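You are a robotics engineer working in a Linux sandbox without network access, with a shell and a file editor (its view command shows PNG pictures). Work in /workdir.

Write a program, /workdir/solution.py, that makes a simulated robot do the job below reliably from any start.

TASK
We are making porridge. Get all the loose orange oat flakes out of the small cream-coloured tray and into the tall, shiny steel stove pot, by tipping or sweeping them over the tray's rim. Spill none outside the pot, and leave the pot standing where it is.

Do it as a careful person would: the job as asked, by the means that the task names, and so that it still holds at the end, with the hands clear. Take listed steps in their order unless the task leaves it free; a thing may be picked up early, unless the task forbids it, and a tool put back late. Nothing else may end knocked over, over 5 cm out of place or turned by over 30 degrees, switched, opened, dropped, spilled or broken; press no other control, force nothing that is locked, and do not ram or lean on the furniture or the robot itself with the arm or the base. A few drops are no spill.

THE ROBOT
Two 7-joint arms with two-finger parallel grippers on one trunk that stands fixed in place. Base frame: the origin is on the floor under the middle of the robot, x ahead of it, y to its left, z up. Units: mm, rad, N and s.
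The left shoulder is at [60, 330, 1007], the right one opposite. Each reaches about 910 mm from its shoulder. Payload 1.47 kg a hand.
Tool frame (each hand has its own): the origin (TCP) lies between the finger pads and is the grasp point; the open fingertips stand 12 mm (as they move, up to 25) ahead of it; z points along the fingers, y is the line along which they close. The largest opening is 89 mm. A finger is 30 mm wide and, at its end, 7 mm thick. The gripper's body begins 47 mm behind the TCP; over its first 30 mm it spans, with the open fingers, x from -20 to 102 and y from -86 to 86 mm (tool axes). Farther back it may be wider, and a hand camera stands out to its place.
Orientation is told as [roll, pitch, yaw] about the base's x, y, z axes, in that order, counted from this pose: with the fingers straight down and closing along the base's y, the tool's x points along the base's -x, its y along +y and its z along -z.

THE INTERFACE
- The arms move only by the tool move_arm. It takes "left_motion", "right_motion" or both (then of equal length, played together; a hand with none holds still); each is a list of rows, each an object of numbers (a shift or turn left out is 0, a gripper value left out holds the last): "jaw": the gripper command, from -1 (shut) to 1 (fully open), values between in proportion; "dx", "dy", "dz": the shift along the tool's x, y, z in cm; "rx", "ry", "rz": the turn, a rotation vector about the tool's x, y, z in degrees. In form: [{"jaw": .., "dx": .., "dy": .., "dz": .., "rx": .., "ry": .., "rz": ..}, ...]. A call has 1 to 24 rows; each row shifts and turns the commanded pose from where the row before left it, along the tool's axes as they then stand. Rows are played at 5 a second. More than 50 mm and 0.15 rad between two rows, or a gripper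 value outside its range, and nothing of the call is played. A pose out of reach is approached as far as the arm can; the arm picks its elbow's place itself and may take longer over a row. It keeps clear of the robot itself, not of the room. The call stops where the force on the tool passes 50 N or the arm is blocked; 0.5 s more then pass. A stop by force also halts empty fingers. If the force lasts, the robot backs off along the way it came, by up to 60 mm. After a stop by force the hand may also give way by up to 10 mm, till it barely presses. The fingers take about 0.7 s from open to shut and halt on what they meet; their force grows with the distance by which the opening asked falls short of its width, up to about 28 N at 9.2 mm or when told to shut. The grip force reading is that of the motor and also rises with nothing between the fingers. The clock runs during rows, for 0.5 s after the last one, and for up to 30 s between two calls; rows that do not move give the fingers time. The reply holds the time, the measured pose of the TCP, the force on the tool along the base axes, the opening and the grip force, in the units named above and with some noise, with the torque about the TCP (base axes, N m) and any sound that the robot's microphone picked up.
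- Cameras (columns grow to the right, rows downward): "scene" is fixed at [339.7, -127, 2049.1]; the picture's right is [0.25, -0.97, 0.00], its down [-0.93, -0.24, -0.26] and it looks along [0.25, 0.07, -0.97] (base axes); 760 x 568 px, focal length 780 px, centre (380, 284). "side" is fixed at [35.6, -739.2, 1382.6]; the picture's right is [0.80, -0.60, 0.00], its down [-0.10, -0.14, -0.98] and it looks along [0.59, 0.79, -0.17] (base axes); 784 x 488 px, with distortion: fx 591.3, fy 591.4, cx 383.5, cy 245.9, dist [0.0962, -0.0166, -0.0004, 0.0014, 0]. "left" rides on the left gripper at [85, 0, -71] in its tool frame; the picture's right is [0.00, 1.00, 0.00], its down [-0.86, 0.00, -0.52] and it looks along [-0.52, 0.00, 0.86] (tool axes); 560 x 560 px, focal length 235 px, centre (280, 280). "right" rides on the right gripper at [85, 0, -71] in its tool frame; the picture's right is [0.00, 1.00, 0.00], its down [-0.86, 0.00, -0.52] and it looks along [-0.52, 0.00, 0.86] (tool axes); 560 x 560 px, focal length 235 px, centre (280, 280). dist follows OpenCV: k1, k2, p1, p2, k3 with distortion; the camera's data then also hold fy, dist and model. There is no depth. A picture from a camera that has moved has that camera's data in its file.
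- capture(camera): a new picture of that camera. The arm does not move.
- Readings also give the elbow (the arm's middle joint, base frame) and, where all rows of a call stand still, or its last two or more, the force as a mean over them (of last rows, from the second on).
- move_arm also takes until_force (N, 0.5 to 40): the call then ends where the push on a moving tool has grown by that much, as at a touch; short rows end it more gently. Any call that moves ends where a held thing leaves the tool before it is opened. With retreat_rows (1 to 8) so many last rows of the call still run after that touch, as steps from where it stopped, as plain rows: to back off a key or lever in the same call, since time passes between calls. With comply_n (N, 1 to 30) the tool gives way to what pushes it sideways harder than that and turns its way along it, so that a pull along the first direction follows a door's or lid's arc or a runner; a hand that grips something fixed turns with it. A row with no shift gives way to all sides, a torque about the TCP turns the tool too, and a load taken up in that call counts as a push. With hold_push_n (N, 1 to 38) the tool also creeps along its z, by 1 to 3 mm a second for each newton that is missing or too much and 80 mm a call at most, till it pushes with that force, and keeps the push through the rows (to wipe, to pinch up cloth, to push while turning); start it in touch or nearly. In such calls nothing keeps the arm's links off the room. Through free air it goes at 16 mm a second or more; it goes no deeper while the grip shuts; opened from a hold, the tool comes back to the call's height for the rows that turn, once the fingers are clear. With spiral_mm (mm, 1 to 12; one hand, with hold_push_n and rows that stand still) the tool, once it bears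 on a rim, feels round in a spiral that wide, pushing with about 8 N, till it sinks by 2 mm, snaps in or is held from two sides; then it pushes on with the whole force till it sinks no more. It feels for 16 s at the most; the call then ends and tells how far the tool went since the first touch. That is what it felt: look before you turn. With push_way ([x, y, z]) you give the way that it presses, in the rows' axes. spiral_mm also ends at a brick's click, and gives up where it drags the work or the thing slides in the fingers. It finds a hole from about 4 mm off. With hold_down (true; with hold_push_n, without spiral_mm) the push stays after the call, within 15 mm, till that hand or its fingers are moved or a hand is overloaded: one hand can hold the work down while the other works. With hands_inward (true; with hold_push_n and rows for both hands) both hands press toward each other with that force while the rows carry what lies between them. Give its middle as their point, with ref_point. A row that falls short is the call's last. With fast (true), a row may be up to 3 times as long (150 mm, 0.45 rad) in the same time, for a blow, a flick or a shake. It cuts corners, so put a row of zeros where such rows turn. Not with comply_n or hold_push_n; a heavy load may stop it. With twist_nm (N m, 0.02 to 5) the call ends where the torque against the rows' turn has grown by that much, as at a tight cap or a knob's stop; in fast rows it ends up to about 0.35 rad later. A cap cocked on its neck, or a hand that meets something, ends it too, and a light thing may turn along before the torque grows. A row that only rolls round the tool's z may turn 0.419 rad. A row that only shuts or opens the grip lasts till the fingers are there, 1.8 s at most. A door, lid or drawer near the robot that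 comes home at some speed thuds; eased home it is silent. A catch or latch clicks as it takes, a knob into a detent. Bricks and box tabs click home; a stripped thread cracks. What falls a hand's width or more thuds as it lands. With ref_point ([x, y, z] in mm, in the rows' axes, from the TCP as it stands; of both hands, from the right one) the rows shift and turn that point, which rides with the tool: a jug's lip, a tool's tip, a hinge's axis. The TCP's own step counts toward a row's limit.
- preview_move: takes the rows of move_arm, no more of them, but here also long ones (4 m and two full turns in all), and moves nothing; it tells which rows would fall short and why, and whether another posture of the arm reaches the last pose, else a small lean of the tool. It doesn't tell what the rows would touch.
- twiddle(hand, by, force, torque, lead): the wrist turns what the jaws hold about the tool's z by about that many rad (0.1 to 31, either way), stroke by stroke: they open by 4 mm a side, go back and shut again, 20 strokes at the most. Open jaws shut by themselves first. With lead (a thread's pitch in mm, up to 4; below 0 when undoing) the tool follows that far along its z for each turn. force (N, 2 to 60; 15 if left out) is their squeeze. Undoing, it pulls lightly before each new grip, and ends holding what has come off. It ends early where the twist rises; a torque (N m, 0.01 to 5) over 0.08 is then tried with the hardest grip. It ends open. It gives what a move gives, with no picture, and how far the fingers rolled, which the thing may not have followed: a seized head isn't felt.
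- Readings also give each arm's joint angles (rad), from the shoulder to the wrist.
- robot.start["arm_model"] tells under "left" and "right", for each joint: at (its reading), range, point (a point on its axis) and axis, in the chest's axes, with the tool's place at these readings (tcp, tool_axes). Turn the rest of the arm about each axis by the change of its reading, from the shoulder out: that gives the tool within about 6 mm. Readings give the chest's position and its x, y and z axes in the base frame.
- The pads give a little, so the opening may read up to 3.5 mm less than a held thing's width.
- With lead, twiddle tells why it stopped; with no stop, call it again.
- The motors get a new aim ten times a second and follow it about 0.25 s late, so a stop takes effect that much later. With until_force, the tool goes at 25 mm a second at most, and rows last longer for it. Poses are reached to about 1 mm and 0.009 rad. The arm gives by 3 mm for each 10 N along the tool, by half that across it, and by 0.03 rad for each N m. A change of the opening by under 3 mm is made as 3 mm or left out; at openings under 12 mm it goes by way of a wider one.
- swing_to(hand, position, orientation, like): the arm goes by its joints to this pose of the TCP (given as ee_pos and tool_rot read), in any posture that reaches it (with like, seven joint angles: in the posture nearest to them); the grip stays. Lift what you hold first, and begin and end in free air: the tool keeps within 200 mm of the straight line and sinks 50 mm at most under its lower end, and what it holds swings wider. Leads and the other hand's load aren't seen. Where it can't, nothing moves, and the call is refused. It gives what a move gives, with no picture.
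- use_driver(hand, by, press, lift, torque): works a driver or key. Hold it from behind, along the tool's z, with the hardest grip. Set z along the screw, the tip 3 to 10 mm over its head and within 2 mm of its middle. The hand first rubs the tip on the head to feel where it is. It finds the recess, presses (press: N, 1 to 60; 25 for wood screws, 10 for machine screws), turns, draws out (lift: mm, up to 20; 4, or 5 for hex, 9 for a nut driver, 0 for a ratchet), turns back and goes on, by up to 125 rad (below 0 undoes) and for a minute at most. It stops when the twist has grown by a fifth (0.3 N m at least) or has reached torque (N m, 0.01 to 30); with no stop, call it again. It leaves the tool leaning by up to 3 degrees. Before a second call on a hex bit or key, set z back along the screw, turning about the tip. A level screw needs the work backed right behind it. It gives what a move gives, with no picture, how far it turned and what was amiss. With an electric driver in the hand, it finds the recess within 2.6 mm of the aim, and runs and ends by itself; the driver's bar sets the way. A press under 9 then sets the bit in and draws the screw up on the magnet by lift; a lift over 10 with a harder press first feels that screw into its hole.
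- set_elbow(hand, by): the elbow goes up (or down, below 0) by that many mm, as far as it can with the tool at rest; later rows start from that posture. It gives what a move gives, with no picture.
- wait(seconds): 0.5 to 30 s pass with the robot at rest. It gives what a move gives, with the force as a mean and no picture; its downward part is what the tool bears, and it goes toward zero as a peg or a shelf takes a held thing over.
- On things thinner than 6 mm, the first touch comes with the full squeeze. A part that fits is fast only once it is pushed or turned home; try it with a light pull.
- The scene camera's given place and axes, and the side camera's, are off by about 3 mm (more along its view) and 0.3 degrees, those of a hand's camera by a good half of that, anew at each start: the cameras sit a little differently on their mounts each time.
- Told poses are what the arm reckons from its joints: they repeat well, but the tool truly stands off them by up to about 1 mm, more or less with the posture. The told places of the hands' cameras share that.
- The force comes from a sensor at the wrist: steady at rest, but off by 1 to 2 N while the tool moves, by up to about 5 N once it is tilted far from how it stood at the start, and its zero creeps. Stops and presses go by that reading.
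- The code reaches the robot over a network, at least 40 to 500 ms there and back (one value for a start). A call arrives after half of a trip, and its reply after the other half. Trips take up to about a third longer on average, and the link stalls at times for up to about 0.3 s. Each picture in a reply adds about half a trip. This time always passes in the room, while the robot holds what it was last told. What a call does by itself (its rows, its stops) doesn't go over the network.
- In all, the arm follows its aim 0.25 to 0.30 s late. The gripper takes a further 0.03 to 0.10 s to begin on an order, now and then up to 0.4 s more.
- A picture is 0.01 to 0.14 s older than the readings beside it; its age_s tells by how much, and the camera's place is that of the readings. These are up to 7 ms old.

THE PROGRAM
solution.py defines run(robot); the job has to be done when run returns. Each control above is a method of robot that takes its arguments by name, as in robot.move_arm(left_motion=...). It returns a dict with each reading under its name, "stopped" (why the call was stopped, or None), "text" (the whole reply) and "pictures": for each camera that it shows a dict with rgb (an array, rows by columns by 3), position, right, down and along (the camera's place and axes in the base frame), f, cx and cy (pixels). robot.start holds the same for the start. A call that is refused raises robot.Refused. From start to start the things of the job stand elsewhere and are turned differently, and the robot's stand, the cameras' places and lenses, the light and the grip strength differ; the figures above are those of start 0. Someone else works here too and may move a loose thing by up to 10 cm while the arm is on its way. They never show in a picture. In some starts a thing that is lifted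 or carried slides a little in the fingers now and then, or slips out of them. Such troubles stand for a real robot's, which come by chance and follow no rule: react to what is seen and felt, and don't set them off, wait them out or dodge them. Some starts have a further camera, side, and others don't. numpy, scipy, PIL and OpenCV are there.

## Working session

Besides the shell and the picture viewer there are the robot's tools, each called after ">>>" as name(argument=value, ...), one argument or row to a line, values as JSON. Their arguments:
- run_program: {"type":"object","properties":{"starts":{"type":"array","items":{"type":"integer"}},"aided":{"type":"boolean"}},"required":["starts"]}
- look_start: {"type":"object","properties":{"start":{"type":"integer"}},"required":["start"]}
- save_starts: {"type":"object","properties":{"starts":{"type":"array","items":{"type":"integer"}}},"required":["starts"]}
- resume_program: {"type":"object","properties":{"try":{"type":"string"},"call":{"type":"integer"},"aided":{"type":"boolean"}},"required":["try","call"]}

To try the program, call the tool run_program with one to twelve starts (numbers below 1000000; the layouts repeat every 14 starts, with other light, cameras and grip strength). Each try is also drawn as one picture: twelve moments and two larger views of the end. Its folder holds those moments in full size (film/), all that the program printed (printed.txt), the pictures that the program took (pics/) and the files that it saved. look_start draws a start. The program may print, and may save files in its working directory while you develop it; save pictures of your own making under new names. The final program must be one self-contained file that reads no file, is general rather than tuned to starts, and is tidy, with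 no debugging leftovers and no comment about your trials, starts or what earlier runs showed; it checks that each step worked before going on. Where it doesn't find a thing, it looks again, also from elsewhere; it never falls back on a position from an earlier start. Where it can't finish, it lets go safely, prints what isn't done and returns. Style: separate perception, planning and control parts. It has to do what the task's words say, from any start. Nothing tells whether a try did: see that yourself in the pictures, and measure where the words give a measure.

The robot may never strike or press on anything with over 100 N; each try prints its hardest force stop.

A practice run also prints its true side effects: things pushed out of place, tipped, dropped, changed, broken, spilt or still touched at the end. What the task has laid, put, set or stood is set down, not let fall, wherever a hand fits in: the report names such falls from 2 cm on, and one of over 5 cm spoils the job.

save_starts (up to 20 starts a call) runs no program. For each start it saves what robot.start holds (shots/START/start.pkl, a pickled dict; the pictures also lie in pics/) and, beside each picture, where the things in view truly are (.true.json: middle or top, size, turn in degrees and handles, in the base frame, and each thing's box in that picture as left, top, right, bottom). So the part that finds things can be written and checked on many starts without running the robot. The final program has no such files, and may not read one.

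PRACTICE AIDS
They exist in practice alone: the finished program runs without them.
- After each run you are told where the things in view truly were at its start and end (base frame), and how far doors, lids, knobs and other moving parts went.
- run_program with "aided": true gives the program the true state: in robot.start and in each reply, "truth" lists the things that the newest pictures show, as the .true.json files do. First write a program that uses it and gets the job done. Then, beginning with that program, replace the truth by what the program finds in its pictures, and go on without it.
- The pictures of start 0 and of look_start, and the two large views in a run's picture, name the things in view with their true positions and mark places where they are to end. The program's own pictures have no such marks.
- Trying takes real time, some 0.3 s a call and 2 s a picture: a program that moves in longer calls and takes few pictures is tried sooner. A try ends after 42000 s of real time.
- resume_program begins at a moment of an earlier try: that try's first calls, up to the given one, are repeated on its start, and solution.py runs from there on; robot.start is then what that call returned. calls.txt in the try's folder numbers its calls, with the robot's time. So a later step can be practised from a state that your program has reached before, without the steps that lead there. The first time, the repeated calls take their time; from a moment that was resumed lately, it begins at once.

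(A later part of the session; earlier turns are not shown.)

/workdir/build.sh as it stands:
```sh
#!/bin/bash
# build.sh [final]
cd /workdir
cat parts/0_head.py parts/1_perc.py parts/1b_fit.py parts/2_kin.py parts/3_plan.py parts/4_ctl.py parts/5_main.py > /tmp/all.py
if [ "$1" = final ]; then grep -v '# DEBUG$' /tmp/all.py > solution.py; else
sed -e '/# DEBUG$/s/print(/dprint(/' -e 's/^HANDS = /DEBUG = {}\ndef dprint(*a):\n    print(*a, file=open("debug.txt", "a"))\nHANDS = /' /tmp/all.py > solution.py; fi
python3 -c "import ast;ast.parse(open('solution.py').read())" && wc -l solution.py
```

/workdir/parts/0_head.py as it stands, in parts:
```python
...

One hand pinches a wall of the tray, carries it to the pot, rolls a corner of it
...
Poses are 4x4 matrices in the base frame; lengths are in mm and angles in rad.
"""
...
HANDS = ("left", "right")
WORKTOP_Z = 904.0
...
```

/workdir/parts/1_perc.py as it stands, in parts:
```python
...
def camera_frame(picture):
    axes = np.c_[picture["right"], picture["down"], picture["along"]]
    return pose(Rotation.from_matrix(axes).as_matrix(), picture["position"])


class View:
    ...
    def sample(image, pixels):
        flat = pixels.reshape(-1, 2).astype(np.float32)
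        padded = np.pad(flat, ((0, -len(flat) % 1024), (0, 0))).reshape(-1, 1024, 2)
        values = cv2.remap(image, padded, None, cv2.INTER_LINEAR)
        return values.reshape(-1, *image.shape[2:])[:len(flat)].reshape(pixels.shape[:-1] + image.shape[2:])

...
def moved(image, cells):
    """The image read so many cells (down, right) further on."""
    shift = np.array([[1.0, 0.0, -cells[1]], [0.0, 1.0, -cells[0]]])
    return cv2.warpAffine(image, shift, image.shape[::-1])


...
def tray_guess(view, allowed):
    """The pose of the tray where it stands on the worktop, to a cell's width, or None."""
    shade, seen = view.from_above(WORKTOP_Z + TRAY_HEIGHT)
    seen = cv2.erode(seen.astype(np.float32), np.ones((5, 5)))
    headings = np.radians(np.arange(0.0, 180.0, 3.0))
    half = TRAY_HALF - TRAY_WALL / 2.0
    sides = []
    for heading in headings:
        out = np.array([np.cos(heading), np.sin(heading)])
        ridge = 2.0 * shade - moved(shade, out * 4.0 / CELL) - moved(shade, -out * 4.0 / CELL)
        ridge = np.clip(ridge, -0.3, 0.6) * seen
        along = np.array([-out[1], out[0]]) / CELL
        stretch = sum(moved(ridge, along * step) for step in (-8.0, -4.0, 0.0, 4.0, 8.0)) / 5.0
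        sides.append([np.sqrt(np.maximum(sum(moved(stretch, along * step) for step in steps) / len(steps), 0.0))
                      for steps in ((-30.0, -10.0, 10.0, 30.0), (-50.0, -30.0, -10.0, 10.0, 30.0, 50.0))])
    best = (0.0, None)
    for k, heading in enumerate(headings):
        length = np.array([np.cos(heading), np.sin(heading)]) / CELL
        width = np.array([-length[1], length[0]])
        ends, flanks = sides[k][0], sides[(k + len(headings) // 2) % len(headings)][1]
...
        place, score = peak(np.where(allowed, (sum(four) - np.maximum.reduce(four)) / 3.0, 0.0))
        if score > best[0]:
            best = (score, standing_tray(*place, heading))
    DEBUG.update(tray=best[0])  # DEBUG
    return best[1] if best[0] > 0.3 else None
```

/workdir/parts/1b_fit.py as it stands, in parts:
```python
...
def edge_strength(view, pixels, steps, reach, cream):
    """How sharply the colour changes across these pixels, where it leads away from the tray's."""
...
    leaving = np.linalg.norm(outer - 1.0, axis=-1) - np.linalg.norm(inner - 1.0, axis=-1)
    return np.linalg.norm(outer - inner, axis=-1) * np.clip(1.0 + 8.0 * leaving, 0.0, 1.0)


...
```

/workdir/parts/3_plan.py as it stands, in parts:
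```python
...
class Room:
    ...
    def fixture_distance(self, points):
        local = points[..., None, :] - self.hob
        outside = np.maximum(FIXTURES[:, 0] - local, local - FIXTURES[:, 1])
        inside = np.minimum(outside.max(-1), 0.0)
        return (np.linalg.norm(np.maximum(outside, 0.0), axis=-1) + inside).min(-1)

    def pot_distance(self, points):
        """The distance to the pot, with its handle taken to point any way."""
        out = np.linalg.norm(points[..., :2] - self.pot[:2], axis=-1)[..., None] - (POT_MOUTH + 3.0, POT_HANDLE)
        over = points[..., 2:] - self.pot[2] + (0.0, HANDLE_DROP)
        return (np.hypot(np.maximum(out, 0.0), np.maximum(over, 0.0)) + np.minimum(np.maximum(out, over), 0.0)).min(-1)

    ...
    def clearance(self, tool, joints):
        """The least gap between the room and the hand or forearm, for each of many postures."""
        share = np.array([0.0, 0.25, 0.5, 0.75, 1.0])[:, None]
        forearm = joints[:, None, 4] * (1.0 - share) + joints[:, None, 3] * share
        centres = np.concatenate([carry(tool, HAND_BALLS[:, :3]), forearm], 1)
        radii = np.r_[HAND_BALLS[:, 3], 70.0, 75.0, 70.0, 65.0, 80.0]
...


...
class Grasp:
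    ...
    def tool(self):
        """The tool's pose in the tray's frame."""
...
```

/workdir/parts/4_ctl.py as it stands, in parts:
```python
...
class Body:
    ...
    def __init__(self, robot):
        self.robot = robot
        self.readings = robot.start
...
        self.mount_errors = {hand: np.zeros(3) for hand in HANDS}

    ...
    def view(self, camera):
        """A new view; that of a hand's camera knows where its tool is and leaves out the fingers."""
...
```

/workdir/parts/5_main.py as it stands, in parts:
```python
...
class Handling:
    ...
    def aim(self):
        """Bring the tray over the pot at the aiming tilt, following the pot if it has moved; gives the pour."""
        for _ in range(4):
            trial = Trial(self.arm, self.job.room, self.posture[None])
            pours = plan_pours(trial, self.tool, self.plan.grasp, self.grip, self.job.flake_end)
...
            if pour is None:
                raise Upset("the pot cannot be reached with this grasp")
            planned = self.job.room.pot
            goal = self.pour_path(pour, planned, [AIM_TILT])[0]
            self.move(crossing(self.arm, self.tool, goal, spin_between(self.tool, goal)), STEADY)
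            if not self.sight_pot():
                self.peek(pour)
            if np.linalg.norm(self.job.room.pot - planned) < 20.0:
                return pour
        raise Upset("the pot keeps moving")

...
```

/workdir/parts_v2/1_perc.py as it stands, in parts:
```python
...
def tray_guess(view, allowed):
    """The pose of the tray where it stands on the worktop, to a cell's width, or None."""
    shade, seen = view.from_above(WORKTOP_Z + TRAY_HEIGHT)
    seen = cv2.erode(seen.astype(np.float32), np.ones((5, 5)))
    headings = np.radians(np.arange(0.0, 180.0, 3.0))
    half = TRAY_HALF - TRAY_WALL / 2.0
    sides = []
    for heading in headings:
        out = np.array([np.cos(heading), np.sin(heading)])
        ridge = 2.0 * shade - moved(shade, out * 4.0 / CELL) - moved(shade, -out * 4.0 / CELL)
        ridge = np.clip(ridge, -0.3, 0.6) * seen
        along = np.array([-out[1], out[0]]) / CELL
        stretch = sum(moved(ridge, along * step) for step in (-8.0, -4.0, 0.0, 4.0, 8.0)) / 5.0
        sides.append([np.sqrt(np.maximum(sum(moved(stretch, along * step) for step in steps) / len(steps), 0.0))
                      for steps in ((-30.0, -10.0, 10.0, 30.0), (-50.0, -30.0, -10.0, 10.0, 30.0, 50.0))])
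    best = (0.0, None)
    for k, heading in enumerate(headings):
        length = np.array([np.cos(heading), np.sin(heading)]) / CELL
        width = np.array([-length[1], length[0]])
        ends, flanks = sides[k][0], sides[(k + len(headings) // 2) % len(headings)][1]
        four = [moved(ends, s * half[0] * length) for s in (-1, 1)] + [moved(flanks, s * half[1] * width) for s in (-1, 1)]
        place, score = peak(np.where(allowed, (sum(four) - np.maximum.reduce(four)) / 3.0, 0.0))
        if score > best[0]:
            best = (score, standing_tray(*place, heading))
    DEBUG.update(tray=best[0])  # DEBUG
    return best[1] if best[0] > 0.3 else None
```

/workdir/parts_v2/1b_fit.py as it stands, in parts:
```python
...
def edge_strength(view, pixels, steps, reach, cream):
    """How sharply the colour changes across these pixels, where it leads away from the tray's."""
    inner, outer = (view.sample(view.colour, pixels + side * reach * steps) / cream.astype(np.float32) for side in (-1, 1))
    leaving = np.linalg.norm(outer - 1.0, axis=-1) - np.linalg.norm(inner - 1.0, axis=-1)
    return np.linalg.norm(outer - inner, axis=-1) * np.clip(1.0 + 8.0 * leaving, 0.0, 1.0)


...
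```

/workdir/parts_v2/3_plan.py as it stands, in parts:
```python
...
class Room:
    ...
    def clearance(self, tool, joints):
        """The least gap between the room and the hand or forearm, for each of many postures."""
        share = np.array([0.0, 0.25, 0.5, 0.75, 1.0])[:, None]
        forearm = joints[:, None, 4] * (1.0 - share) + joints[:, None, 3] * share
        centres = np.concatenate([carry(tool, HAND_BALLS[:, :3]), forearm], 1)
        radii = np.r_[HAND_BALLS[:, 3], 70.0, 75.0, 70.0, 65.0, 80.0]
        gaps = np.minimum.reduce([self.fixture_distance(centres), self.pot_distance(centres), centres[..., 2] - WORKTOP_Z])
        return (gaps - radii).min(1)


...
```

```bash
cd /workdir && cat parts/4_ctl.py parts/5_main.py
```

```text
# ======================================================================================
# Control
# ======================================================================================

MAX_ROWS = 24
MAX_OPENING = 89.0

# The longest shift and turn of one row.
BRISK = (40.0, 0.12)
STEADY = (20.0, 0.07)
SKIMMING = (12.0, 0.06)
GENTLE = (5.0, 0.03)
SLOW = (5.0, 0.02)
TRICKLE = (3.0, 0.012)


def tool_of(readings, hand):
    rotation = Rotation.from_euler("xyz", readings[hand + "_tool_rot"]).as_matrix()
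    return pose(rotation @ FINGERS_DOWN, readings[hand + "_ee_pos"])


def row_between(a, b):
    step = np.linalg.inv(a) @ b
    values = np.r_[step[:3, 3] / 10.0, np.degrees(rotvec(step[:3, :3]))]
    return dict(zip(("dx", "dy", "dz", "rx", "ry", "rz"), values.tolist()))


def pace(path, speed):
    """Cut a path into calls: lists of poses, one a row, that start and end softly."""
    effort = np.array([max(np.divide(gap(a, b), speed)) for a, b in zip(path, path[1:])])
    marks = np.r_[0.0, np.cumsum(effort + 1e-9)]
    count = int(np.ceil(marks[-1] / (MAX_ROWS - 3)))
    rows = min(MAX_ROWS, int(np.ceil(marks[-1] / count)) + 2)
    ramp = np.minimum(1.0, np.minimum(np.arange(rows), np.arange(rows)[::-1]) / 3.0 + 1.0 / 3.0)
    calls = []
    for call in range(count):
        poses = []
        for mark in (call + np.cumsum(ramp) / ramp.sum()) * marks[-1] / count:
            k = min(np.searchsorted(marks, mark), len(effort))
            share = (mark - marks[k - 1]) / (marks[k] - marks[k - 1])
            a, b = path[k - 1], path[k]
            part = Rotation.from_rotvec(share * rotvec(a[:3, :3].T @ b[:3, :3])).as_matrix()
            poses.append(pose(a[:3, :3] @ part, a[:3, 3] + share * (b[:3, 3] - a[:3, 3])))
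        calls.append(poses)
    return calls


class Upset(Exception):
    """Something is not as planned: the robot has to step back, look again and plan anew."""


class Unfinished(Exception):
    """The job cannot be carried on."""


class Body:
    """The robot's controls in terms of poses and views, and its newest readings."""

    def __init__(self, robot):
        self.robot = robot
        self.readings = robot.start
        self.mounts = {hand: np.linalg.inv(self.tool(hand)) @ camera_frame(robot.start["pictures"][hand]) for hand in HANDS}
        self.mount_errors = {hand: np.zeros(3) for hand in HANDS}

    def tool(self, hand):
        return tool_of(self.readings, hand)

    def posture(self, hand):
        return np.array(self.readings[hand + "_joint angles"])

    def opening(self, hand):
        return self.readings[hand + "_gripper_width"]

    def view(self, camera):
        """A new view; that of a hand's camera knows where its tool is and leaves out the fingers."""
        view = View(self.robot.capture(camera=camera)["pictures"][camera])
        if camera in HANDS:
            view.tool = view.frame @ np.linalg.inv(self.mounts[camera])
            view.frame = view.frame @ pose(None, self.mount_errors[camera])
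            for shape in hand_shapes(self.opening(camera)):
                view.hide(carry(view.tool, shape))
        return view

    def play(self, hand, rows, **options):
        self.readings = self.robot.move_arm(**{hand + "_motion": rows}, **options)
        r = self.readings  # DEBUG
        print("   ", r["t"], hand[0], len(rows), r[hand + "_ee_pos"], r[hand + "_joint angles"], r[hand + "_contact_force"], r[hand + "_gripper_width"], r[hand + "_finger_force"], r["stopped"] or "", *[l for l in r["text"].splitlines() if "ound" in l or "hort" in l])  # DEBUG
        return self.readings["stopped"]

    def try_move(self, hand, path, speed, **options):
        """Lead the tool through these poses; gives why it didn't get there, or None."""
        for poses in pace([self.tool(hand), *path], speed):
            rows = [row_between(a, b) for a, b in zip([self.tool(hand)] + poses, poses)]
            stopped = self.play(hand, rows, **options)
            if stopped:
                return stopped
        distance, angle = gap(self.tool(hand), path[-1])
        return "the arm fell short" if distance > 6.0 or angle > 0.05 else None

    def set_jaws(self, hand, opening):
        self.play(hand, [{"jaw": 2.0 * opening / MAX_OPENING - 1.0}, {}, {}])


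APPROACH_OPENING = 28.0
LEAST_DEPTH = 11.0
FLAKE_AREA = 15
SPILL_CELLS = 10
POUR_STAGES = np.radians([55.0, 70.0, 80.0, 92.0, 104.0, 118.0])
UTMOST_TILTS = np.radians([155.0, 150.0, 145.0, 140.0])


def tray_shift(a, b):
    """How far any corner of the tray lies from where it does in the other pose."""
    corners = box_corners(*np.outer(TRAY_HALF, (-1, 1)), (0.0,))
    return np.linalg.norm(carry(a, corners) - carry(b, corners), axis=1).max()


def turned_like(tray, other):
    """Of the two frames that fit the tray, the one whose x points the way of the other's."""
    return tray if tray[:3, 0] @ other[:3, 0] > 0.0 else tray @ pose(turn(UP, np.pi))


class Handling:
    """One hand takes the tray, pours from it or moves it, and sets it down."""

    def __init__(self, job, plan):
        self.job, self.body, self.plan = job, job.body, plan
        self.hand, self.arm = plan.hand, job.arms[plan.hand]
        self.grip = plan.grasp.tool
        self.poured = False

    @property
    def tool(self):
        return self.body.tool(self.hand)

    @property
    def posture(self):
        return self.body.posture(self.hand)

    @property
    def holding(self):
        return TRAY_WALL - 2.2 < self.body.opening(self.hand) < APPROACH_OPENING / 2.0

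    @property
    def tray(self):
        """The pose of the tray while it is held."""
        return self.tool @ np.linalg.inv(self.grip)

    def try_move(self, path, speed, **options):
        return self.body.try_move(self.hand, path, speed, **options)

    def move(self, path, speed, **options):
        trouble = self.try_move(path, speed, **options)
        if trouble:
            raise Upset(trouble)

    def carry_out(self):
        self.approach()
        try:
            self.take()
            if self.plan.pour is None:
                self.skim(self.plan.goal)
            else:
                self.empty()
        finally:
            self.let_go()

    def approach(self):
        """Bring the open fingers high over the tray, and see that it and the pot are still in place."""
        self.body.set_jaws(self.hand, APPROACH_OPENING)
        raised = lift_path(self.arm, self.job.room, self.job.tray @ self.grip)[-1]
        self.move(crossing(self.arm, self.tool, raised, spin_between(self.tool, raised, self.plan.roll)), BRISK)
        view = self.body.view(self.hand)
        self.confirm_tray(view, 28.0)
        view.hide_tray(self.job.tray)
        self.job.confirm_pot(view)

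    def confirm_tray(self, view, tolerance):
        tray = locate_standing_tray(view, self.job.tray)
        print("tray", None if tray is None else (tray[:2, 3].round(1), np.degrees(heading_of(tray)).round(1)), DEBUG["support"], DEBUG["z"])  # DEBUG
        if tray is None or tray_shift(tray, self.job.tray) > tolerance:
            raise Upset("the tray is not where it was")
        self.job.tray = tray

    def take(self):
        """Lower the fingers astride the wall, shut them, and lift the tray just clear."""
        self.move(lift_path(self.arm, self.job.room, self.job.tray @ self.grip)[::-1], STEADY)
        self.confirm_tray(self.body.view(self.hand), 12.0)
        held = self.job.tray @ self.grip
        self.move([shifted(held, UP * (HOVER - 10.0)), held], GENTLE, until_force=6.0)
        self.body.set_jaws(self.hand, 0.0)
        if not self.holding:
            raise Upset("the fingers missed the tray's wall")
        self.calibrate()
        self.job.note_home(self.tray)
        self.move([shifted(self.tool, UP * SKIM)], GENTLE)
        self.check_grip()

    def calibrate(self):
        """The tray stands level with its wall between the pads: what the camera sees otherwise is its own error."""
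        view = self.body.view(self.hand)
        in_hand = locate_held_tray(view, np.linalg.inv(self.grip))
        if in_hand is None:
            raise Upset("the tray is not seen between the fingers")
        tray, closing = view.tool @ in_hand, view.tool[:3, 1]
        error = UP * (WORKTOP_Z + TRAY_HEIGHT - tray[2, 3]) - closing * (in_hand @ self.grip)[1, 3]
        print("calibrate", error.round(1), DEBUG["support"], (in_hand @ self.grip)[:3, 3].round(1), np.degrees(rotvec((in_hand @ self.grip)[:3, :3])).round(1))  # DEBUG
        if np.linalg.norm(error) > 10.0:
            raise Upset("the tray does not sit in the fingers as it should")
        self.body.mount_errors[self.hand] += view.frame[:3, :3].T @ error
        standing = standing_tray(*(tray[:3, 3] + error)[:2], heading_of(view.tool @ np.linalg.inv(self.grip)))
        self.grip = np.linalg.inv(standing) @ view.tool

    def follow_grip(self):
        """Look at the held tray and follow it where it has slid; gives the view."""
        view = self.body.view(self.hand)
        in_hand = follow_slide(view, np.linalg.inv(self.grip))
        print("grip", *DEBUG["support"], tray_shift(in_hand, np.linalg.inv(self.grip)).round(1), (in_hand @ self.grip)[:3, 3].round(1), np.degrees(rotvec((in_hand @ self.grip)[:3, :3])).round(1), "depth", round(finger_depth(np.linalg.inv(in_hand)), 1))  # DEBUG
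        self.grip = np.linalg.inv(in_hand)
        return view

    def check_grip(self):
        """Make sure that the tray is still held, and firmly if it has yet to be poured from; gives the view."""
        if not self.holding:
            raise Upset("the tray has left the fingers")
        view = self.follow_grip()
        if not self.poured and finger_depth(self.grip) < LEAST_DEPTH:
            raise Upset("the tray is sliding out of the fingers")
        return view

    def skim(self, goal):
        """Carry the tray just above the worktop to over the goal."""
        tray = standing_tray(*self.tray[:2, 3], heading_of(self.tray))
        self.move(skim_path(tray, goal) @ self.grip, SKIMMING)
        self.check_grip()

    def empty(self):
        """Carry the tray to the pot and tip it till no flake is left in it."""
        self.move(lift_path(self.arm, self.job.room, shifted(self.tool, -UP * SKIM)), STEADY)
        self.check_grip()
        pour = self.aim()
        for _ in range(3):
            try:
                self.tip(pour)
            finally:
                self.job.emptied = self.holding and len(find_flakes(self.follow_grip(), self.tray)) < FLAKE_AREA
                print("emptied", self.job.emptied, DEBUG["tint"])  # DEBUG
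            if self.job.emptied or not self.holding:
                return

    def aim(self):
        """Bring the tray over the pot at the aiming tilt, following the pot if it has moved; gives the pour."""
        for _ in range(4):
            trial = Trial(self.arm, self.job.room, self.posture[None])
            pours = plan_pours(trial, self.tool, self.plan.grasp, self.grip, self.job.flake_end)
            cost, pour = min(pours, key=lambda option: option[0], default=(np.inf, None))
            print("pour", round(cost, 2), pour)  # DEBUG
            if pour is None:
                raise Upset("the pot cannot be reached with this grasp")
            planned = self.job.room.pot
            goal = self.pour_path(pour, planned, [AIM_TILT])[0]
            self.move(crossing(self.arm, self.tool, goal, spin_between(self.tool, goal)), STEADY)
            if not self.sight_pot():
                self.peek(pour)
            if np.linalg.norm(self.job.room.pot - planned) < 20.0:
                return pour
        raise Upset("the pot keeps moving")

    def sight_pot(self):
        """Check the grip and measure the pot in the same picture; tells whether the pot was seen."""
        view = self.check_grip()
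        view.hide_tray(self.tray)
        pot = follow_pot(view, self.job.room.hob, self.job.room.pot)
        print("pot", None if pot is None else pot.round(1), DEBUG["rim"])  # DEBUG
        if pot is not None:
            self.job.room = replace(self.job.room, pot=pot)
        return pot is not None

    def peek(self, pour):
        """Hold the tray aside where it hides the pot from the camera."""
        start = self.tool
        for way, distance in ((np.pi, 50.0), (np.pi / 2.0, 70.0), (-np.pi / 2.0, 70.0)):
            aside = distance * np.array([np.cos(pour.heading + way), np.sin(pour.heading + way), 0.2])
            self.move([drawn_in(self.arm, shifted(start, aside))], STEADY)
            if self.sight_pot():
                return
        raise Upset("the pot is not seen from the hand")

    def pour_path(self, pour, pot, tilts):
        tilts = np.asarray(tilts)
        return pour_path(self.arm, pour.poses(pot, tilts), tilts, self.grip)

    def tip(self, pour):
        """Tip the tray in stages, looking between them, and come back to the aiming tilt."""
        pot, tilt = self.job.room.pot, AIM_TILT
        try:
            self.move(self.pour_path(pour, pot, [tilt]), GENTLE)
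            for goal in (*POUR_STAGES, self.utmost_tilt(pour)):
                path = self.pour_path(pour, pot, np.linspace(tilt, goal, 7))[1:]
                self.poured |= goal > DIP_TILT
                self.move(path, TRICKLE if CENTRED_TILT < goal < FULL_TILT else SLOW, until_force=6.0)
                tilt = goal
                print("tilt", np.degrees(tilt).round())  # DEBUG
                if tilt < np.pi / 2.0:
                    self.sight_pot()
                else:
                    self.check_grip()
                if np.linalg.norm(self.job.room.pot - pot) > 20.0:
                    raise Upset("the pot has moved")
                pot = self.job.room.pot
        finally:
            self.tip_back(pour, pot)

    def tip_back(self, pour, pot):
        """Come back to the aiming tilt, above the way in, and higher still if the tray touches the pot."""
        for lift in (12.0, 30.0):
            tilts = np.linspace(np.arccos(np.clip(self.tray[2, 2], -1.0, 1.0)), AIM_TILT, 12)
            path = shifted(self.pour_path(pour, pot, tilts), UP * lift)
            if self.try_move([shifted(self.tool, UP * 12.0), *path], STEADY, until_force=8.0) is None:
                return

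    def utmost_tilt(self, pour):
        """The greatest tilt that the arm can go on to."""
        room = self.job.room
        for utmost in UTMOST_TILTS:
            path = self.pour_path(pour, room.pot, np.linspace(AIM_TILT, utmost, 12))
            if np.isfinite(Trial(self.arm, room, self.posture[None]).follow(path, self.grip).cost[0]):
                return utmost
        return FULL_TILT

    def bring_back(self):
        """Carry the tray from high up to over where it was taken, or as near to there as is free; gives that place."""
        place = landing_place(self.arm, self.posture, self.job.room, self.job.tray, self.grip)
        way_up = lift_path(self.arm, self.job.room, place @ self.grip)
        self.try_move(free_way(self.arm, self.posture, way_up[-1])[0], STEADY)
        if self.holding:
            self.try_move(way_up[::-1], STEADY)
        return place

    def set_down(self):
        """Lower the tray, level, till the worktop bears it."""
        high = self.tray[2, 3] > WORKTOP_Z + TRAY_HEIGHT + HOVER
        place = self.bring_back() if high else self.tray
        self.job.tray = standing_tray(*place[:2, 3], heading_of(place))
        for height, speed, force in ((SKIM, GENTLE, 4.0), (-8.0, TRICKLE, 3.0)):
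            if self.holding:
                self.follow_grip()
                self.try_move([shifted(self.job.tray @ self.grip, UP * height)], speed, until_force=force)

    def let_go(self):
        """Set the tray down if it is held, open the fingers and take the hand straight up."""
        if self.holding:
            self.set_down()
        self.body.set_jaws(self.hand, APPROACH_OPENING)
        rise = max(self.job.room.carry_height - self.tool[2, 3], 10.0)
        way_up = [shifted(self.tool, UP * min(rise, HOVER)), drawn_in(self.arm, shifted(self.tool, UP * rise))]
        self.try_move(way_up, STEADY)


class Job:
    """Looks at the room, takes the next step, and looks again until the job is done."""

    def __init__(self, robot):
        self.body = Body(robot)
        self.arms = {hand: Arm(robot.start, hand) for hand in HANDS}
        self.parked, self.setbacks = set(), []
        self.room = self.tray = self.home = None
        self.flake_end, self.emptied, self.spilt = 0.0, False, False

    def do(self):
        for _ in range(10):
            self.survey()
            plan = self.next_step()
            print("plan", *(() if plan is None else (plan.hand, plan.grasp.normal, plan.grasp.ahead, np.degrees([plan.grasp.lean, plan.roll]).round(), round(plan.cost, 2), plan.pour or plan.goal[:2, 3])))  # DEBUG
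            if plan is None:
                return
            self.park(*(hand for hand in HANDS if hand != plan.hand))
            self.parked.discard(plan.hand)
            try:
                Handling(self, plan).carry_out()
            except Upset as upset:
                self.setbacks.append((plan.hand, plan.grasp.site))
                print(f"Looking again: {upset}.")
            self.park(plan.hand)
        raise Unfinished("it went wrong too often")

    def park(self, *hands):
        for hand in hands:
            if hand not in self.parked:
                self.body.try_move(hand, parking_way(self.arms[hand], self.body.posture(hand)), BRISK)
                self.parked.add(hand)

    def views(self):
        """Views of the hob from ever more places."""
        for camera in ("scene", *HANDS):
            yield self.body.view(camera)
        for hand in HANDS:
            self.park(*HANDS)
            yield self.body.view("scene")
            self.parked.discard(hand)
            self.body.try_move(hand, lookout_way(self.arms[hand], self.body.posture(hand)), BRISK)
            view = self.body.view(hand)
            self.park(hand)
            yield view

    def survey(self):
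        """Find the hob, the pot, the tray and the flakes."""
        hob = self.room and self.room.hob
        tray = pot = None
        views, searched = [], 0
        for view in self.views():
            views.append(view)
            hob = find_hob(views) if hob is None else hob
            if hob is None:
                continue
            for fresh in views[searched:]:
                tray = self.seek_tray(fresh, hob) if tray is None else tray
                pot = find_pot(fresh, hob, open_cells(hob)) if pot is None else pot
            searched = len(views)
            if tray is not None and pot is not None:
                self.room = Room(hob, pot)
                self.spilt = self.emptied and len(find_spill(view, hob, pot, tray)) >= SPILL_CELLS
                print("survey", len(views), self.emptied, self.spilt, hob, pot.round(1), tray[:2, 3].round(1), np.degrees(heading_of(tray)).round(1), self.flake_end, DEBUG["tint"])  # DEBUG
                return
        raise Unfinished(f"the {'hob' if hob is None else 'tray' if tray is None else 'pot'} was not found")

    def seek_tray(self, view, hob):
        """Note where the tray stands and at which end its flakes lie; gives its pose, or None."""
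        tray = find_tray(view, open_cells(hob))
        if tray is None:
            return None
        self.tray = tray if self.tray is None else turned_like(tray, self.tray)
        flakes = find_flakes(view, self.tray)
        self.emptied = self.emptied and len(flakes) < FLAKE_AREA
        self.flake_end = np.sign(flakes[:, 0].mean()) if len(flakes) >= FLAKE_AREA else 0.0
        return self.tray

    def confirm_pot(self, view):
        """Make sure that the pot is not seen elsewhere, in this view or else in the scene camera's."""
        pot = follow_pot(view, self.room.hob, self.room.pot)
        if pot is None:
            pot = follow_pot(self.body.view("scene"), self.room.hob, self.room.pot)
        print("confirm pot", None if pot is None else pot.round(1), DEBUG["rim"])  # DEBUG
        if pot is not None and np.linalg.norm(pot - self.room.pot) > 25.0:
            raise Upset("the pot is not where it was")

    def note_home(self, tray):
        """The tray belongs where it is first taken up."""
        if self.home is None:
            self.home = standing_tray(*tray[:2, 3], heading_of(tray))

    def next_step(self):
        """The plan for what is to be done next, or None when all is done."""
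        postures = {hand: self.body.posture(hand) for hand in HANDS}
        planner = Planner(self.arms, postures, self.room, self.flake_end, self.setbacks)
        if not self.emptied:
            plan = planner.next_step(self.tray)
            if plan is None:
                raise Unfinished("no way was found to tip the tray into the pot")
            return plan
        if self.home is None or tray_shift(self.tray, self.home) < 35.0:
            return None
        plan = cheapest(planner.transfers(self.tray, self.home[None]))
        if plan is None:
            raise Unfinished("no way was found to put the tray back")
        return plan


def run(robot):
    job = Job(robot)
    try:
        job.do()
    except (Unfinished, robot.Refused) as trouble:
        undone = "the tray and the pot are not seen in their places" if job.emptied else "the tray is not emptied"
        print(f"Not done: {undone}, as {trouble}.")
        return
    if job.spilt:
        print("Not done: the tray is empty and back in its place, but some flakes lie outside the pot.")
    else:
        print("Done: the flakes are in the pot and the tray is back in its place.")
```

```bash
cd /workdir && cat ed.py && git status 2>/dev/null | head -3; cp -r parts /tmp/parts_backup_$(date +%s)
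python3 - <<'EOF'
import re
def rep(path, a, b):
    s = open(path).read()
    assert s.count(a) == 1, (path, a, s.count(a))
    open(path, "w").write(s.replace(a, b))

rep("parts/0_head.py", '''One hand pinches a wall of the tray, carries it to the pot, rolls a corner of it
into the pot's mouth until it is empty, and sets it back where it stood.
''', '''One hand pinches a wall of the tray, carries it to the pot, rolls a corner of it
into the pot's mouth until it is empty, and sets it back where it stood. Where no hand
can pour with ease from where the tray stands, it is first moved to a better place.
''')
rep("parts/1_perc.py", '''        four = [moved(ends, s * half[0] * length) for s in (-1, 1)] + [moved(flanks, s * half[1] * width) for s in (-1, 1)]
''', '''        four = [moved(ends, side * half[0] * length) for side in (-1, 1)]
        four += [moved(flanks, side * half[1] * width) for side in (-1, 1)]
''')
rep("parts/1b_fit.py", '''    inner, outer = (view.sample(view.colour, pixels + side * reach * steps) / cream.astype(np.float32) for side in (-1, 1))
''', '''    cream = cream.astype(np.float32)
    inner, outer = (view.sample(view.colour, pixels + side * reach * steps) / cream for side in (-1, 1))
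''')
rep("parts/3_plan.py", '''        gaps = np.minimum.reduce([self.fixture_distance(centres), self.pot_distance(centres), centres[..., 2] - WORKTOP_Z])
        return (gaps - radii).min(1)
''', '''        gaps = [self.fixture_distance(centres), self.pot_distance(centres), centres[..., 2] - WORKTOP_Z]
        return (np.minimum.reduce(gaps) - radii).min(1)
''')
rep("parts/4_ctl.py", '''        self.mounts = {hand: np.linalg.inv(self.tool(hand)) @ camera_frame(robot.start["pictures"][hand]) for hand in HANDS}
''', '''        cameras = robot.start["pictures"]
        self.mounts = {hand: np.linalg.inv(self.tool(hand)) @ camera_frame(cameras[hand]) for hand in HANDS}
''')
rep("parts/5_main.py", '''            cost, pour = min(pours, key=lambda option: option[0], default=(np.inf, None))
            print("pour", round(cost, 2), pour)  # DEBUG
''', '''            _, pour = min(pours, key=lambda option: option[0], default=(np.inf, None))
            print("pour", round(_, 2), pour)  # DEBUG
''')
rep("parts/5_main.py", '''APPROACH_OPENING = 28.0
LEAST_DEPTH = 11.0
FLAKE_AREA = 15
SPILL_CELLS = 10
''', '''APPROACH_OPENING = 28.0
LEAST_DEPTH = 11.0    # how far the fingers must reach down the wall for a pour to begin
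FLAKE_AREA = 15       # square mm of orange in the tray that count as a flake
SPILL_CELLS = 10      # orange cells of the worktop that count as a flake
''')
EOF
./build.sh final && awk 'length>120{print FILENAME": "FNR": "length}' solution.py; python3 -m pyflakes solution.py 2>&1 | head; grep -c DEBUG solution.py; ls runs; cat spill.py
```

```text
class E:
    def __init__(s,p): s.p=p;s.s=open(p).read()
    def rep(s,a,b,n=1):
        assert s.s.count(a)==n,(a,s.s.count(a))
        s.s=s.s.replace(a,b);open(s.p,'w').write(s.s)
    def span(s,a,b,new):
        i=s.s.index(a);j=s.s.index(b,i) if b else len(s.s)
        s.rep(s.s[i:j],new)
1417 solution.py
python3.13: No module named pyflakes
0
002_start1
003_start1
004_start1
006_start0
006_start11
006_start6
007_start15
007_start16
007_start17
007_start18
007_start19
007_start21
007_start22
007_start23
007_start24
007_start26
007_start27
007_start28
008_start29
008_start31
008_start38
008_start40
008_start41
008_start42
009_start44
009_start45
009_start47
009_start48
009_start49
009_start51
009_start56
# spill.py NNN : own check for stray flakes in the pictures taken after the pour; end views side by side in v.png
from held import *
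ims=[]
for d in sorted(glob.glob(f'runs/{sys.argv[1]}_start*'),key=lambda d:int(d.split('start')[1])):
    s=int(d.split('start')[1]);hob=np.r_[OFF[s%14],904.]
    f=sorted(glob.glob(d+'/pics/*scene.png'))[-1]
    p=json.load(open(f[:-3]+'json' if os.path.exists(f[:-3]+'json') else d+'/pics/000_scene.json'));p['rgb']=np.array(Image.open(f).convert('RGB'))
    v=View(p);tray=find_tray(v,open_cells(hob));pot=find_pot(v,hob,open_cells(hob))
    if tray is None or pot is None: print(s,'tray/pot not found');continue
    left=len(find_flakes(v,tray));out=[len(find_spill(v,hob,pot,tray))]
    hs=[g for g in sorted(glob.glob(d+'/pics/*.png')) if ('left' in g or 'right' in g) and '/000' not in g]
    k=int(np.argmin([json.load(open(g[:-3]+'json'))['along'][2]*-1 for g in hs]))
    after=[g for g in hs[k+1:] if json.load(open(g[:-3]+'json'))['along'][2]<-0.3]
    for g in after: out.append(len(find_spill(View(pic(g)),hob,pot,tray)))
    print(s,'in tray',left,'stray cells per view',out)
    a=cv2.resize(cv2.imread(f),(535,400),interpolation=cv2.INTER_AREA);b=cv2.resize(cv2.imread(after[0]),(400,400),interpolation=cv2.INTER_AREA)
    im=np.ascontiguousarray((255*(np.hstack([a,b])/255)**.75).astype(np.uint8));cv2.putText(im,str(s),(5,22),0,.8,(0,255,0),2);ims.append(im)
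while len(ims)%2: ims.append(0*ims[0])
for n,j in enumerate(range(0,len(ims),6)):
    cv2.imwrite(f'v{n or ""}.png',np.vstack([np.hstack(ims[i:i+2]) for i in range(j,min(j+6,len(ims)),2)]))
```

```bash
cd /workdir && ./build.sh && grep -c inject solution.py
```

```text
1443 solution.py
0
```

>>> run_program(
  starts=[300,301,302,303,304,305,306,307,308,309,310,311],
  aided=false,
)

```text
start 300: the program ran to its end; ended at 118 s after 49 calls; force stops 0; side effects: none; picture: runs/013_start300/film.png
truly, at the start (base frame, mm): nut tray middle [678.0, 111.0, 921.0], turned -111.0 degrees; steel stove pot middle [642.0, -202.0, 999.0], turned -81.0 degrees
truly, at the end (base frame, mm): nut tray middle [678.0, 111.0, 921.0], turned -112.0 degrees; steel stove pot middle [642.0, -202.0, 999.0], turned -81.0 degrees; capsule coffee machine capsule lid middle [735.0, -590.0, 1184.0], turned to -0.0 degrees (shut 0.0, open 75.0)
truly, parts that move: hob front left dial turns from -165 (shut) to 0 (open) degrees: 0 at the start, 0 to 0 on the way, 0 at the end; hob back left dial turns from -165 (shut) to 0 (open) degrees: 0 at the start, 0 to 0 on the way, 0 at the end; hob back right dial turns from -165 (shut) to 0 (open) degrees: 0 at the start, 0 to 0 on the way, 0 at the end; hob front right dial turns from -165 (shut) to 0 (open) degrees: 0 at the start, 0 to 0 on the way, 0 at the end; cooker hood pull-out screen slides from 0 (shut) to 160 (open) mm: 0 at the start, 0 to 0 on the way, 0 at the end; capsule coffee machine capsule lid turns from 0 (shut) to 75 (open) degrees: -0 at the start, -0 to -0 on the way, -0 at the end; capsule coffee machine espresso key slides from 0 (shut) to 2 (open) mm: -0 at the start, -0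 to -0 on the way, -0 at the end
Done: the flakes are in the pot and the tray is back in its place.

start 301: the program ran to its end; ended at 133 s after 48 calls; force stops 0; side effects: none; picture: runs/013_start301/film.png
truly, at the start (base frame, mm): nut tray middle [699.0, 110.0, 921.0], turned 87.0 degrees; steel stove pot middle [690.0, -85.0, 999.0], turned 5.0 degrees
truly, at the end (base frame, mm): nut tray middle [700.0, 110.0, 921.0], turned 87.0 degrees; steel stove pot middle [690.0, -85.0, 999.0], turned 5.0 degrees
truly, parts that move: hob front left dial turns from -165 (shut) to 0 (open) degrees: 0 at the start, 0 to 0 on the way, 0 at the end; hob back left dial turns from -165 (shut) to 0 (open) degrees: 0 at the start, 0 to 0 on the way, 0 at the end; hob back right dial turns from -165 (shut) to 0 (open) degrees: 0 at the start, 0 to 0 on the way, 0 at the end; hob front right dial turns from -165 (shut) to 0 (open) degrees: 0 at the start, 0 to 0 on the way, 0 at the end; cooker hood pull-out screen slides from 0 (shut) to 160 (open) mm: 0 at the start, 0 to 0 on the way, 0 at the end; capsule coffee machine capsule lid turns from 0 (shut) to 75 (open) degrees: -0 at the start, -0 to -0 on the way, -0 at the end
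Done: the flakes are in the pot and the tray is back in its place.

start 302: the program ran to its end; ended at 234 s after 93 calls; force stops 0; side effects: none; picture: runs/013_start302/film.png
truly, at the start (base frame, mm): nut tray middle [644.0, 166.0, 921.0], turned -65.0 degrees; steel stove pot middle [718.0, -88.0, 999.0], turned -133.0 degrees
truly, at the end (base frame, mm): nut tray middle [643.0, 166.0, 921.0], turned -65.0 degrees; steel stove pot middle [718.0, -88.0, 999.0], turned -133.0 degrees; capsule coffee machine capsule lid middle [735.0, -490.0, 1184.0], turned to -0.0 degrees (shut 0.0, open 75.0)
truly, parts that move: capsule coffee machine capsule lid turns from 0 (shut) to 75 (open) degrees: -0 at the start, -0 to -0 on the way, -0 at the end; hob front left dial turns from -165 (shut) to 0 (open) degrees: 0 at the start, 0 to 0 on the way, 0 at the end; hob back left dial turns from -165 (shut) to 0 (open) degrees: 0 at the start, 0 to 0 on the way, 0 at the end; hob back right dial turns from -165 (shut) to 0 (open) degrees: 0 at the start, 0 to 0 on the way, 0 at the end; hob front right dial turns from -165 (shut) to 0 (open) degrees: 0 at the start, 0 to 0 on the way, 0 at the end; cooker hood pull-out screen slides from 0 (shut) to 160 (open) mm: 0 at the start, 0 to 0 on the way, 0 at the end
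Done: the flakes are in the pot and the tray is back in its place.

start 303: the program ran to its end; ended at 136 s after 48 calls; force stops 0; side effects: none; picture: runs/013_start303/film.png
truly, at the start (base frame, mm): nut tray middle [637.0, 100.0, 921.0], turned -67.0 degrees; steel stove pot middle [665.0, -258.0, 999.0], turned 15.0 degrees
truly, at the end (base frame, mm): nut tray middle [637.0, 100.0, 921.0], turned -66.0 degrees; steel stove pot middle [665.0, -258.0, 999.0], turned 15.0 degrees; capsule coffee machine capsule lid middle [735.0, -590.0, 1184.0], turned to -0.0 degrees (shut 0.0, open 75.0)
truly, parts that move: hob front left dial turns from -165 (shut) to 0 (open) degrees: 0 at the start, 0 to 0 on the way, 0 at the end; hob back left dial turns from -165 (shut) to 0 (open) degrees: 0 at the start, 0 to 0 on the way, 0 at the end; hob back right dial turns from -165 (shut) to 0 (open) degrees: 0 at the start, 0 to 0 on the way, 0 at the end; hob front right dial turns from -165 (shut) to 0 (open) degrees: 0 at the start, 0 to 0 on the way, 0 at the end; cooker hood pull-out screen slides from 0 (shut) to 160 (open) mm: 0 at the start, 0 to 0 on the way, 0 at the end; capsule coffee machine capsule lid turns from 0 (shut) to 75 (open) degrees: -0 at the start, -0 to -0 on the way, -0 at the end; capsule coffee machine espresso key slides from 0 (shut) to 2 (open) mm: -0 at the start, -0 to -0 on the way, -0 at the end; capsule coffee machine lungo key slides from 0 (shut) to 2 (open) mm: -0 at the start, -0 to -0 on the way, -0 at the end
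Done: the flakes are in the pot and the tray is back in its place.

start 304: the program ran to its end; ended at 112 s after 48 calls; force stops 0; side effects: none; picture: runs/013_start304/film.png
truly, at the start (base frame, mm): nut tray middle [687.0, 100.0, 921.0], turned 22.0 degrees; steel stove pot middle [735.0, -149.0, 999.0], turned -42.0 degrees
truly, at the end (base frame, mm): nut tray middle [687.0, 101.0, 921.0], turned 22.0 degrees; steel stove pot middle [735.0, -149.0, 999.0], turned -42.0 degrees
truly, parts that move: hob front left dial turns from -165 (shut) to 0 (open) degrees: 0 at the start, 0 to 0 on the way, 0 at the end; hob back left dial turns from -165 (shut) to 0 (open) degrees: 0 at the start, 0 to 0 on the way, 0 at the end; hob back right dial turns from -165 (shut) to 0 (open) degrees: 0 at the start, 0 to 0 on the way, 0 at the end; hob front right dial turns from -165 (shut) to 0 (open) degrees: 0 at the start, 0 to 0 on the way, 0 at the end; cooker hood pull-out screen slides from 0 (shut) to 160 (open) mm: 0 at the start, 0 to 0 on the way, 0 at the end; capsule coffee machine capsule lid turns from 0 (shut) to 75 (open) degrees: -0 at the start, -0 to -0 on the way, -0 at the end; capsule coffee machine espresso key slides from 0 (shut) to 2 (open) mm: -0 at the start, -0 to -0 on the way, -0 at the end
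Done: the flakes are in the pot and the tray is back in its place.

start 305: the program ran to its end; ended at 203 s after 94 calls; force stops 0; side effects: none; picture: runs/013_start305/film.png
truly, at the start (base frame, mm): nut tray middle [733.0, 130.0, 921.0], turned 72.0 degrees; steel stove pot middle [702.0, -90.0, 999.0], turned -162.0 degrees
truly, at the end (base frame, mm): nut tray middle [731.0, 128.0, 921.0], turned 71.0 degrees; steel stove pot middle [702.0, -90.0, 999.0], turned -162.0 degrees
truly, parts that move: hob front left dial turns from -165 (shut) to 0 (open) degrees: 0 at the start, 0 to 0 on the way, 0 at the end; hob back left dial turns from -165 (shut) to 0 (open) degrees: 0 at the start, 0 to 0 on the way, 0 at the end; hob back right dial turns from -165 (shut) to 0 (open) degrees: 0 at the start, 0 to 0 on the way, 0 at the end; hob front right dial turns from -165 (shut) to 0 (open) degrees: 0 at the start, 0 to 0 on the way, 0 at the end; cooker hood pull-out screen slides from 0 (shut) to 160 (open) mm: 0 at the start, 0 to 0 on the way, 0 at the end; capsule coffee machine capsule lid turns from 0 (shut) to 75 (open) degrees: -0 at the start, -0 to -0 on the way, -0 at the end; capsule coffee machine espresso key slides from 0 (shut) to 2 (open) mm: -0 at the start, -0 to -0 on the way, -0 at the end
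Looking again: the tray is sliding out of the fingers.
Done: the flakes are in the pot and the tray is back in its place.

start 306: the program ran to its end; ended at 118 s after 48 calls; force stops 0; side effects: none; picture: runs/013_start306/film.png
truly, at the start (base frame, mm): nut tray middle [634.0, 149.0, 921.0], turned 18.0 degrees; steel stove pot middle [697.0, -184.0, 999.0], turned 114.0 degrees
truly, at the end (base frame, mm): nut tray middle [636.0, 150.0, 921.0], turned 18.0 degrees; steel stove pot middle [697.0, -184.0, 999.0], turned 114.0 degrees; capsule coffee machine capsule lid middle [735.0, -590.0, 1184.0], turned to -0.0 degrees (shut 0.0, open 75.0)
truly, parts that move: hob front left dial turns from -165 (shut) to 0 (open) degrees: 0 at the start, 0 to 0 on the way, 0 at the end; hob back left dial turns from -165 (shut) to 0 (open) degrees: 0 at the start, 0 to 0 on the way, 0 at the end; hob back right dial turns from -165 (shut) to 0 (open) degrees: 0 at the start, 0 to 0 on the way, 0 at the end; hob front right dial turns from -165 (shut) to 0 (open) degrees: 0 at the start, 0 to 0 on the way, 0 at the end; capsule coffee machine capsule lid turns from 0 (shut) to 75 (open) degrees: -0 at the start, -0 to -0 on the way, -0 at the end; capsule coffee machine espresso key slides from 0 (shut) to 2 (open) mm: -0 at the start, -0 to -0 on the way, -0 at the end; cooker hood pull-out screen slides from 0 (shut) to 160 (open) mm: 0 at the start, 0 to 0 on the way, 0 at the end; capsule coffee machine lungo key slides from 0 (shut) to 2 (open) mm: -0 at the start, -0 to -0 on the way, -0 at the end
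Done: the flakes are in the pot and the tray is back in its place.

start 307: the program ran to its end; ended at 137 s after 51 calls; force stops 0; side effects: none; picture: runs/013_start307/film.png
truly, at the start (base frame, mm): nut tray middle [629.0, 149.0, 921.0], turned -108.0 degrees; steel stove pot middle [753.0, -109.0, 999.0], turned -3.0 degrees
truly, at the end (base frame, mm): nut tray middle [628.0, 151.0, 921.0], turned -108.0 degrees; steel stove pot middle [753.0, -109.0, 999.0], turned -3.0 degrees
truly, parts that move: hob front left dial turns from -165 (shut) to 0 (open) degrees: 0 at the start, 0 to 0 on the way, 0 at the end; hob back left dial turns from -165 (shut) to 0 (open) degrees: 0 at the start, 0 to 0 on the way, 0 at the end; hob back right dial turns from -165 (shut) to 0 (open) degrees: 0 at the start, 0 to 0 on the way, 0 at the end; hob front right dial turns from -165 (shut) to 0 (open) degrees: 0 at the start, 0 to 0 on the way, 0 at the end; cooker hood pull-out screen slides from 0 (shut) to 160 (open) mm: 0 at the start, 0 to 0 on the way, 0 at the end; capsule coffee machine capsule lid turns from 0 (shut) to 75 (open) degrees: -0 at the start, -0 to -0 on the way, -0 at the end; capsule coffee machine espresso key slides from 0 (shut) to 2 (open) mm: -0 at the start, -0 to -0 on the way, -0 at the end
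Done: the flakes are in the pot and the tray is back in its place.

start 308: the program ran to its end; ended at 120 s after 49 calls; force stops 0; side effects: none; picture: runs/013_start308/film.png
truly, at the start (base frame, mm): nut tray middle [669.0, 135.0, 921.0], turned 80.0 degrees; steel stove pot middle [678.0, -226.0, 999.0], turned 0.0 degrees
truly, at the end (base frame, mm): nut tray middle [668.0, 135.0, 921.0], turned 80.0 degrees; steel stove pot middle [678.0, -226.0, 999.0], turned 0.0 degrees; capsule coffee machine capsule lid middle [735.0, -540.0, 1184.0], turned to -0.0 degrees (shut 0.0, open 75.0)
truly, parts that move: hob front left dial turns from -165 (shut) to 0 (open) degrees: 0 at the start, 0 to 0 on the way, 0 at the end; hob back left dial turns from -165 (shut) to 0 (open) degrees: 0 at the start, 0 to 0 on the way, 0 at the end; hob back right dial turns from -165 (shut) to 0 (open) degrees: 0 at the start, 0 to 0 on the way, 0 at the end; hob front right dial turns from -165 (shut) to 0 (open) degrees: 0 at the start, 0 to 0 on the way, 0 at the end; cooker hood pull-out screen slides from 0 (shut) to 160 (open) mm: 0 at the start, 0 to 0 on the way, 0 at the end; capsule coffee machine capsule lid turns from 0 (shut) to 75 (open) degrees: -0 at the start, -0 to -0 on the way, -0 at the end
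Done: the flakes are in the pot and the tray is back in its place.

start 309: the program ran to its end; ended at 122 s after 50 calls; force stops 0; side effects: none; picture: runs/013_start309/film.png
truly, at the start (base frame, mm): nut tray middle [634.0, 158.0, 921.0], turned 177.0 degrees; steel stove pot middle [651.0, -119.0, 999.0], turned 164.0 degrees
truly, at the end (base frame, mm): nut tray middle [633.0, 161.0, 921.0], turned 177.0 degrees; steel stove pot middle [651.0, -119.0, 999.0], turned 164.0 degrees; capsule coffee machine capsule lid middle [735.0, -540.0, 1184.0], turned to -0.0 degrees (shut 0.0, open 75.0)
truly, parts that move: hob front left dial turns from -165 (shut) to 0 (open) degrees: 0 at the start, 0 to 0 on the way, 0 at the end; hob back left dial turns from -165 (shut) to 0 (open) degrees: 0 at the start, 0 to 0 on the way, 0 at the end; hob back right dial turns from -165 (shut) to 0 (open) degrees: 0 at the start, 0 to 0 on the way, 0 at the end; hob front right dial turns from -165 (shut) to 0 (open) degrees: 0 at the start, 0 to 0 on the way, 0 at the end; cooker hood pull-out screen slides from 0 (shut) to 160 (open) mm: 0 at the start, 0 to 0 on the way, 0 at the end; capsule coffee machine capsule lid turns from 0 (shut) to 75 (open) degrees: -0 at the start, -0 to -0 on the way, -0 at the end; capsule coffee machine espresso key slides from 0 (shut) to 2 (open) mm: -0 at the start, -0 to -0 on the way, -0 at the end
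Done: the flakes are in the pot and the tray is back in its place.

start 310: the program ran to its end; ended at 128 s after 48 calls; force stops 0; side effects: none; picture: runs/013_start310/film.png
truly, at the start (base frame, mm): nut tray middle [700.0, 103.0, 921.0], turned -15.0 degrees; steel stove pot middle [752.0, -232.0, 999.0], turned -152.0 degrees
truly, at the end (base frame, mm): nut tray middle [700.0, 102.0, 921.0], turned -15.0 degrees; steel stove pot middle [752.0, -232.0, 999.0], turned -152.0 degrees
truly, parts that move: hob front left dial turns from -165 (shut) to 0 (open) degrees: 0 at the start, 0 to 0 on the way, 0 at the end; hob back left dial turns from -165 (shut) to 0 (open) degrees: 0 at the start, 0 to 0 on the way, 0 at the end; hob back right dial turns from -165 (shut) to 0 (open) degrees: 0 at the start, 0 to 0 on the way, 0 at the end; hob front right dial turns from -165 (shut) to 0 (open) degrees: 0 at the start, 0 to 0 on the way, 0 at the end; capsule coffee machine capsule lid turns from 0 (shut) to 75 (open) degrees: -0 at the start, -0 to -0 on the way, -0 at the end; capsule coffee machine espresso key slides from 0 (shut) to 2 (open) mm: -0 at the start, -0 to -0 on the way, -0 at the end; cooker hood pull-out screen slides from 0 (shut) to 160 (open) mm: 0 at the start, 0 to 0 on the way, 0 at the end
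Done: the flakes are in the pot and the tray is back in its place.

start 311: the program ran to its end; ended at 123 s after 49 calls; force stops 0; side effects: none; picture: runs/013_start311/film.png
truly, at the start (base frame, mm): nut tray middle [645.0, 152.0, 921.0], turned 8.0 degrees; steel stove pot middle [745.0, -156.0, 999.0], turned -85.0 degrees
truly, at the end (base frame, mm): nut tray middle [648.0, 152.0, 921.0], turned 8.0 degrees; steel stove pot middle [745.0, -156.0, 999.0], turned -85.0 degrees; capsule coffee machine capsule lid middle [735.0, -590.0, 1184.0], turned to -0.0 degrees (shut 0.0, open 75.0)
truly, parts that move: hob front left dial turns from -165 (shut) to 0 (open) degrees: 0 at the start, 0 to 0 on the way, 0 at the end; hob back left dial turns from -165 (shut) to 0 (open) degrees: 0 at the start, 0 to 0 on the way, 0 at the end; hob back right dial turns from -165 (shut) to 0 (open) degrees: 0 at the start, 0 to 0 on the way, 0 at the end; hob front right dial turns from -165 (shut) to 0 (open) degrees: 0 at the start, 0 to 0 on the way, 0 at the end; cooker hood pull-out screen slides from 0 (shut) to 160 (open) mm: 0 at the start, 0 to 0 on the way, 0 at the end; capsule coffee machine capsule lid turns from 0 (shut) to 75 (open) degrees: -0 at the start, -0 to -0 on the way, -0 at the end; capsule coffee machine espresso key slides from 0 (shut) to 2 (open) mm: -0 at the start, -0 to -0 on the way, -0 at the end
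Done: the flakes are in the pot and the tray is back in its place.
```

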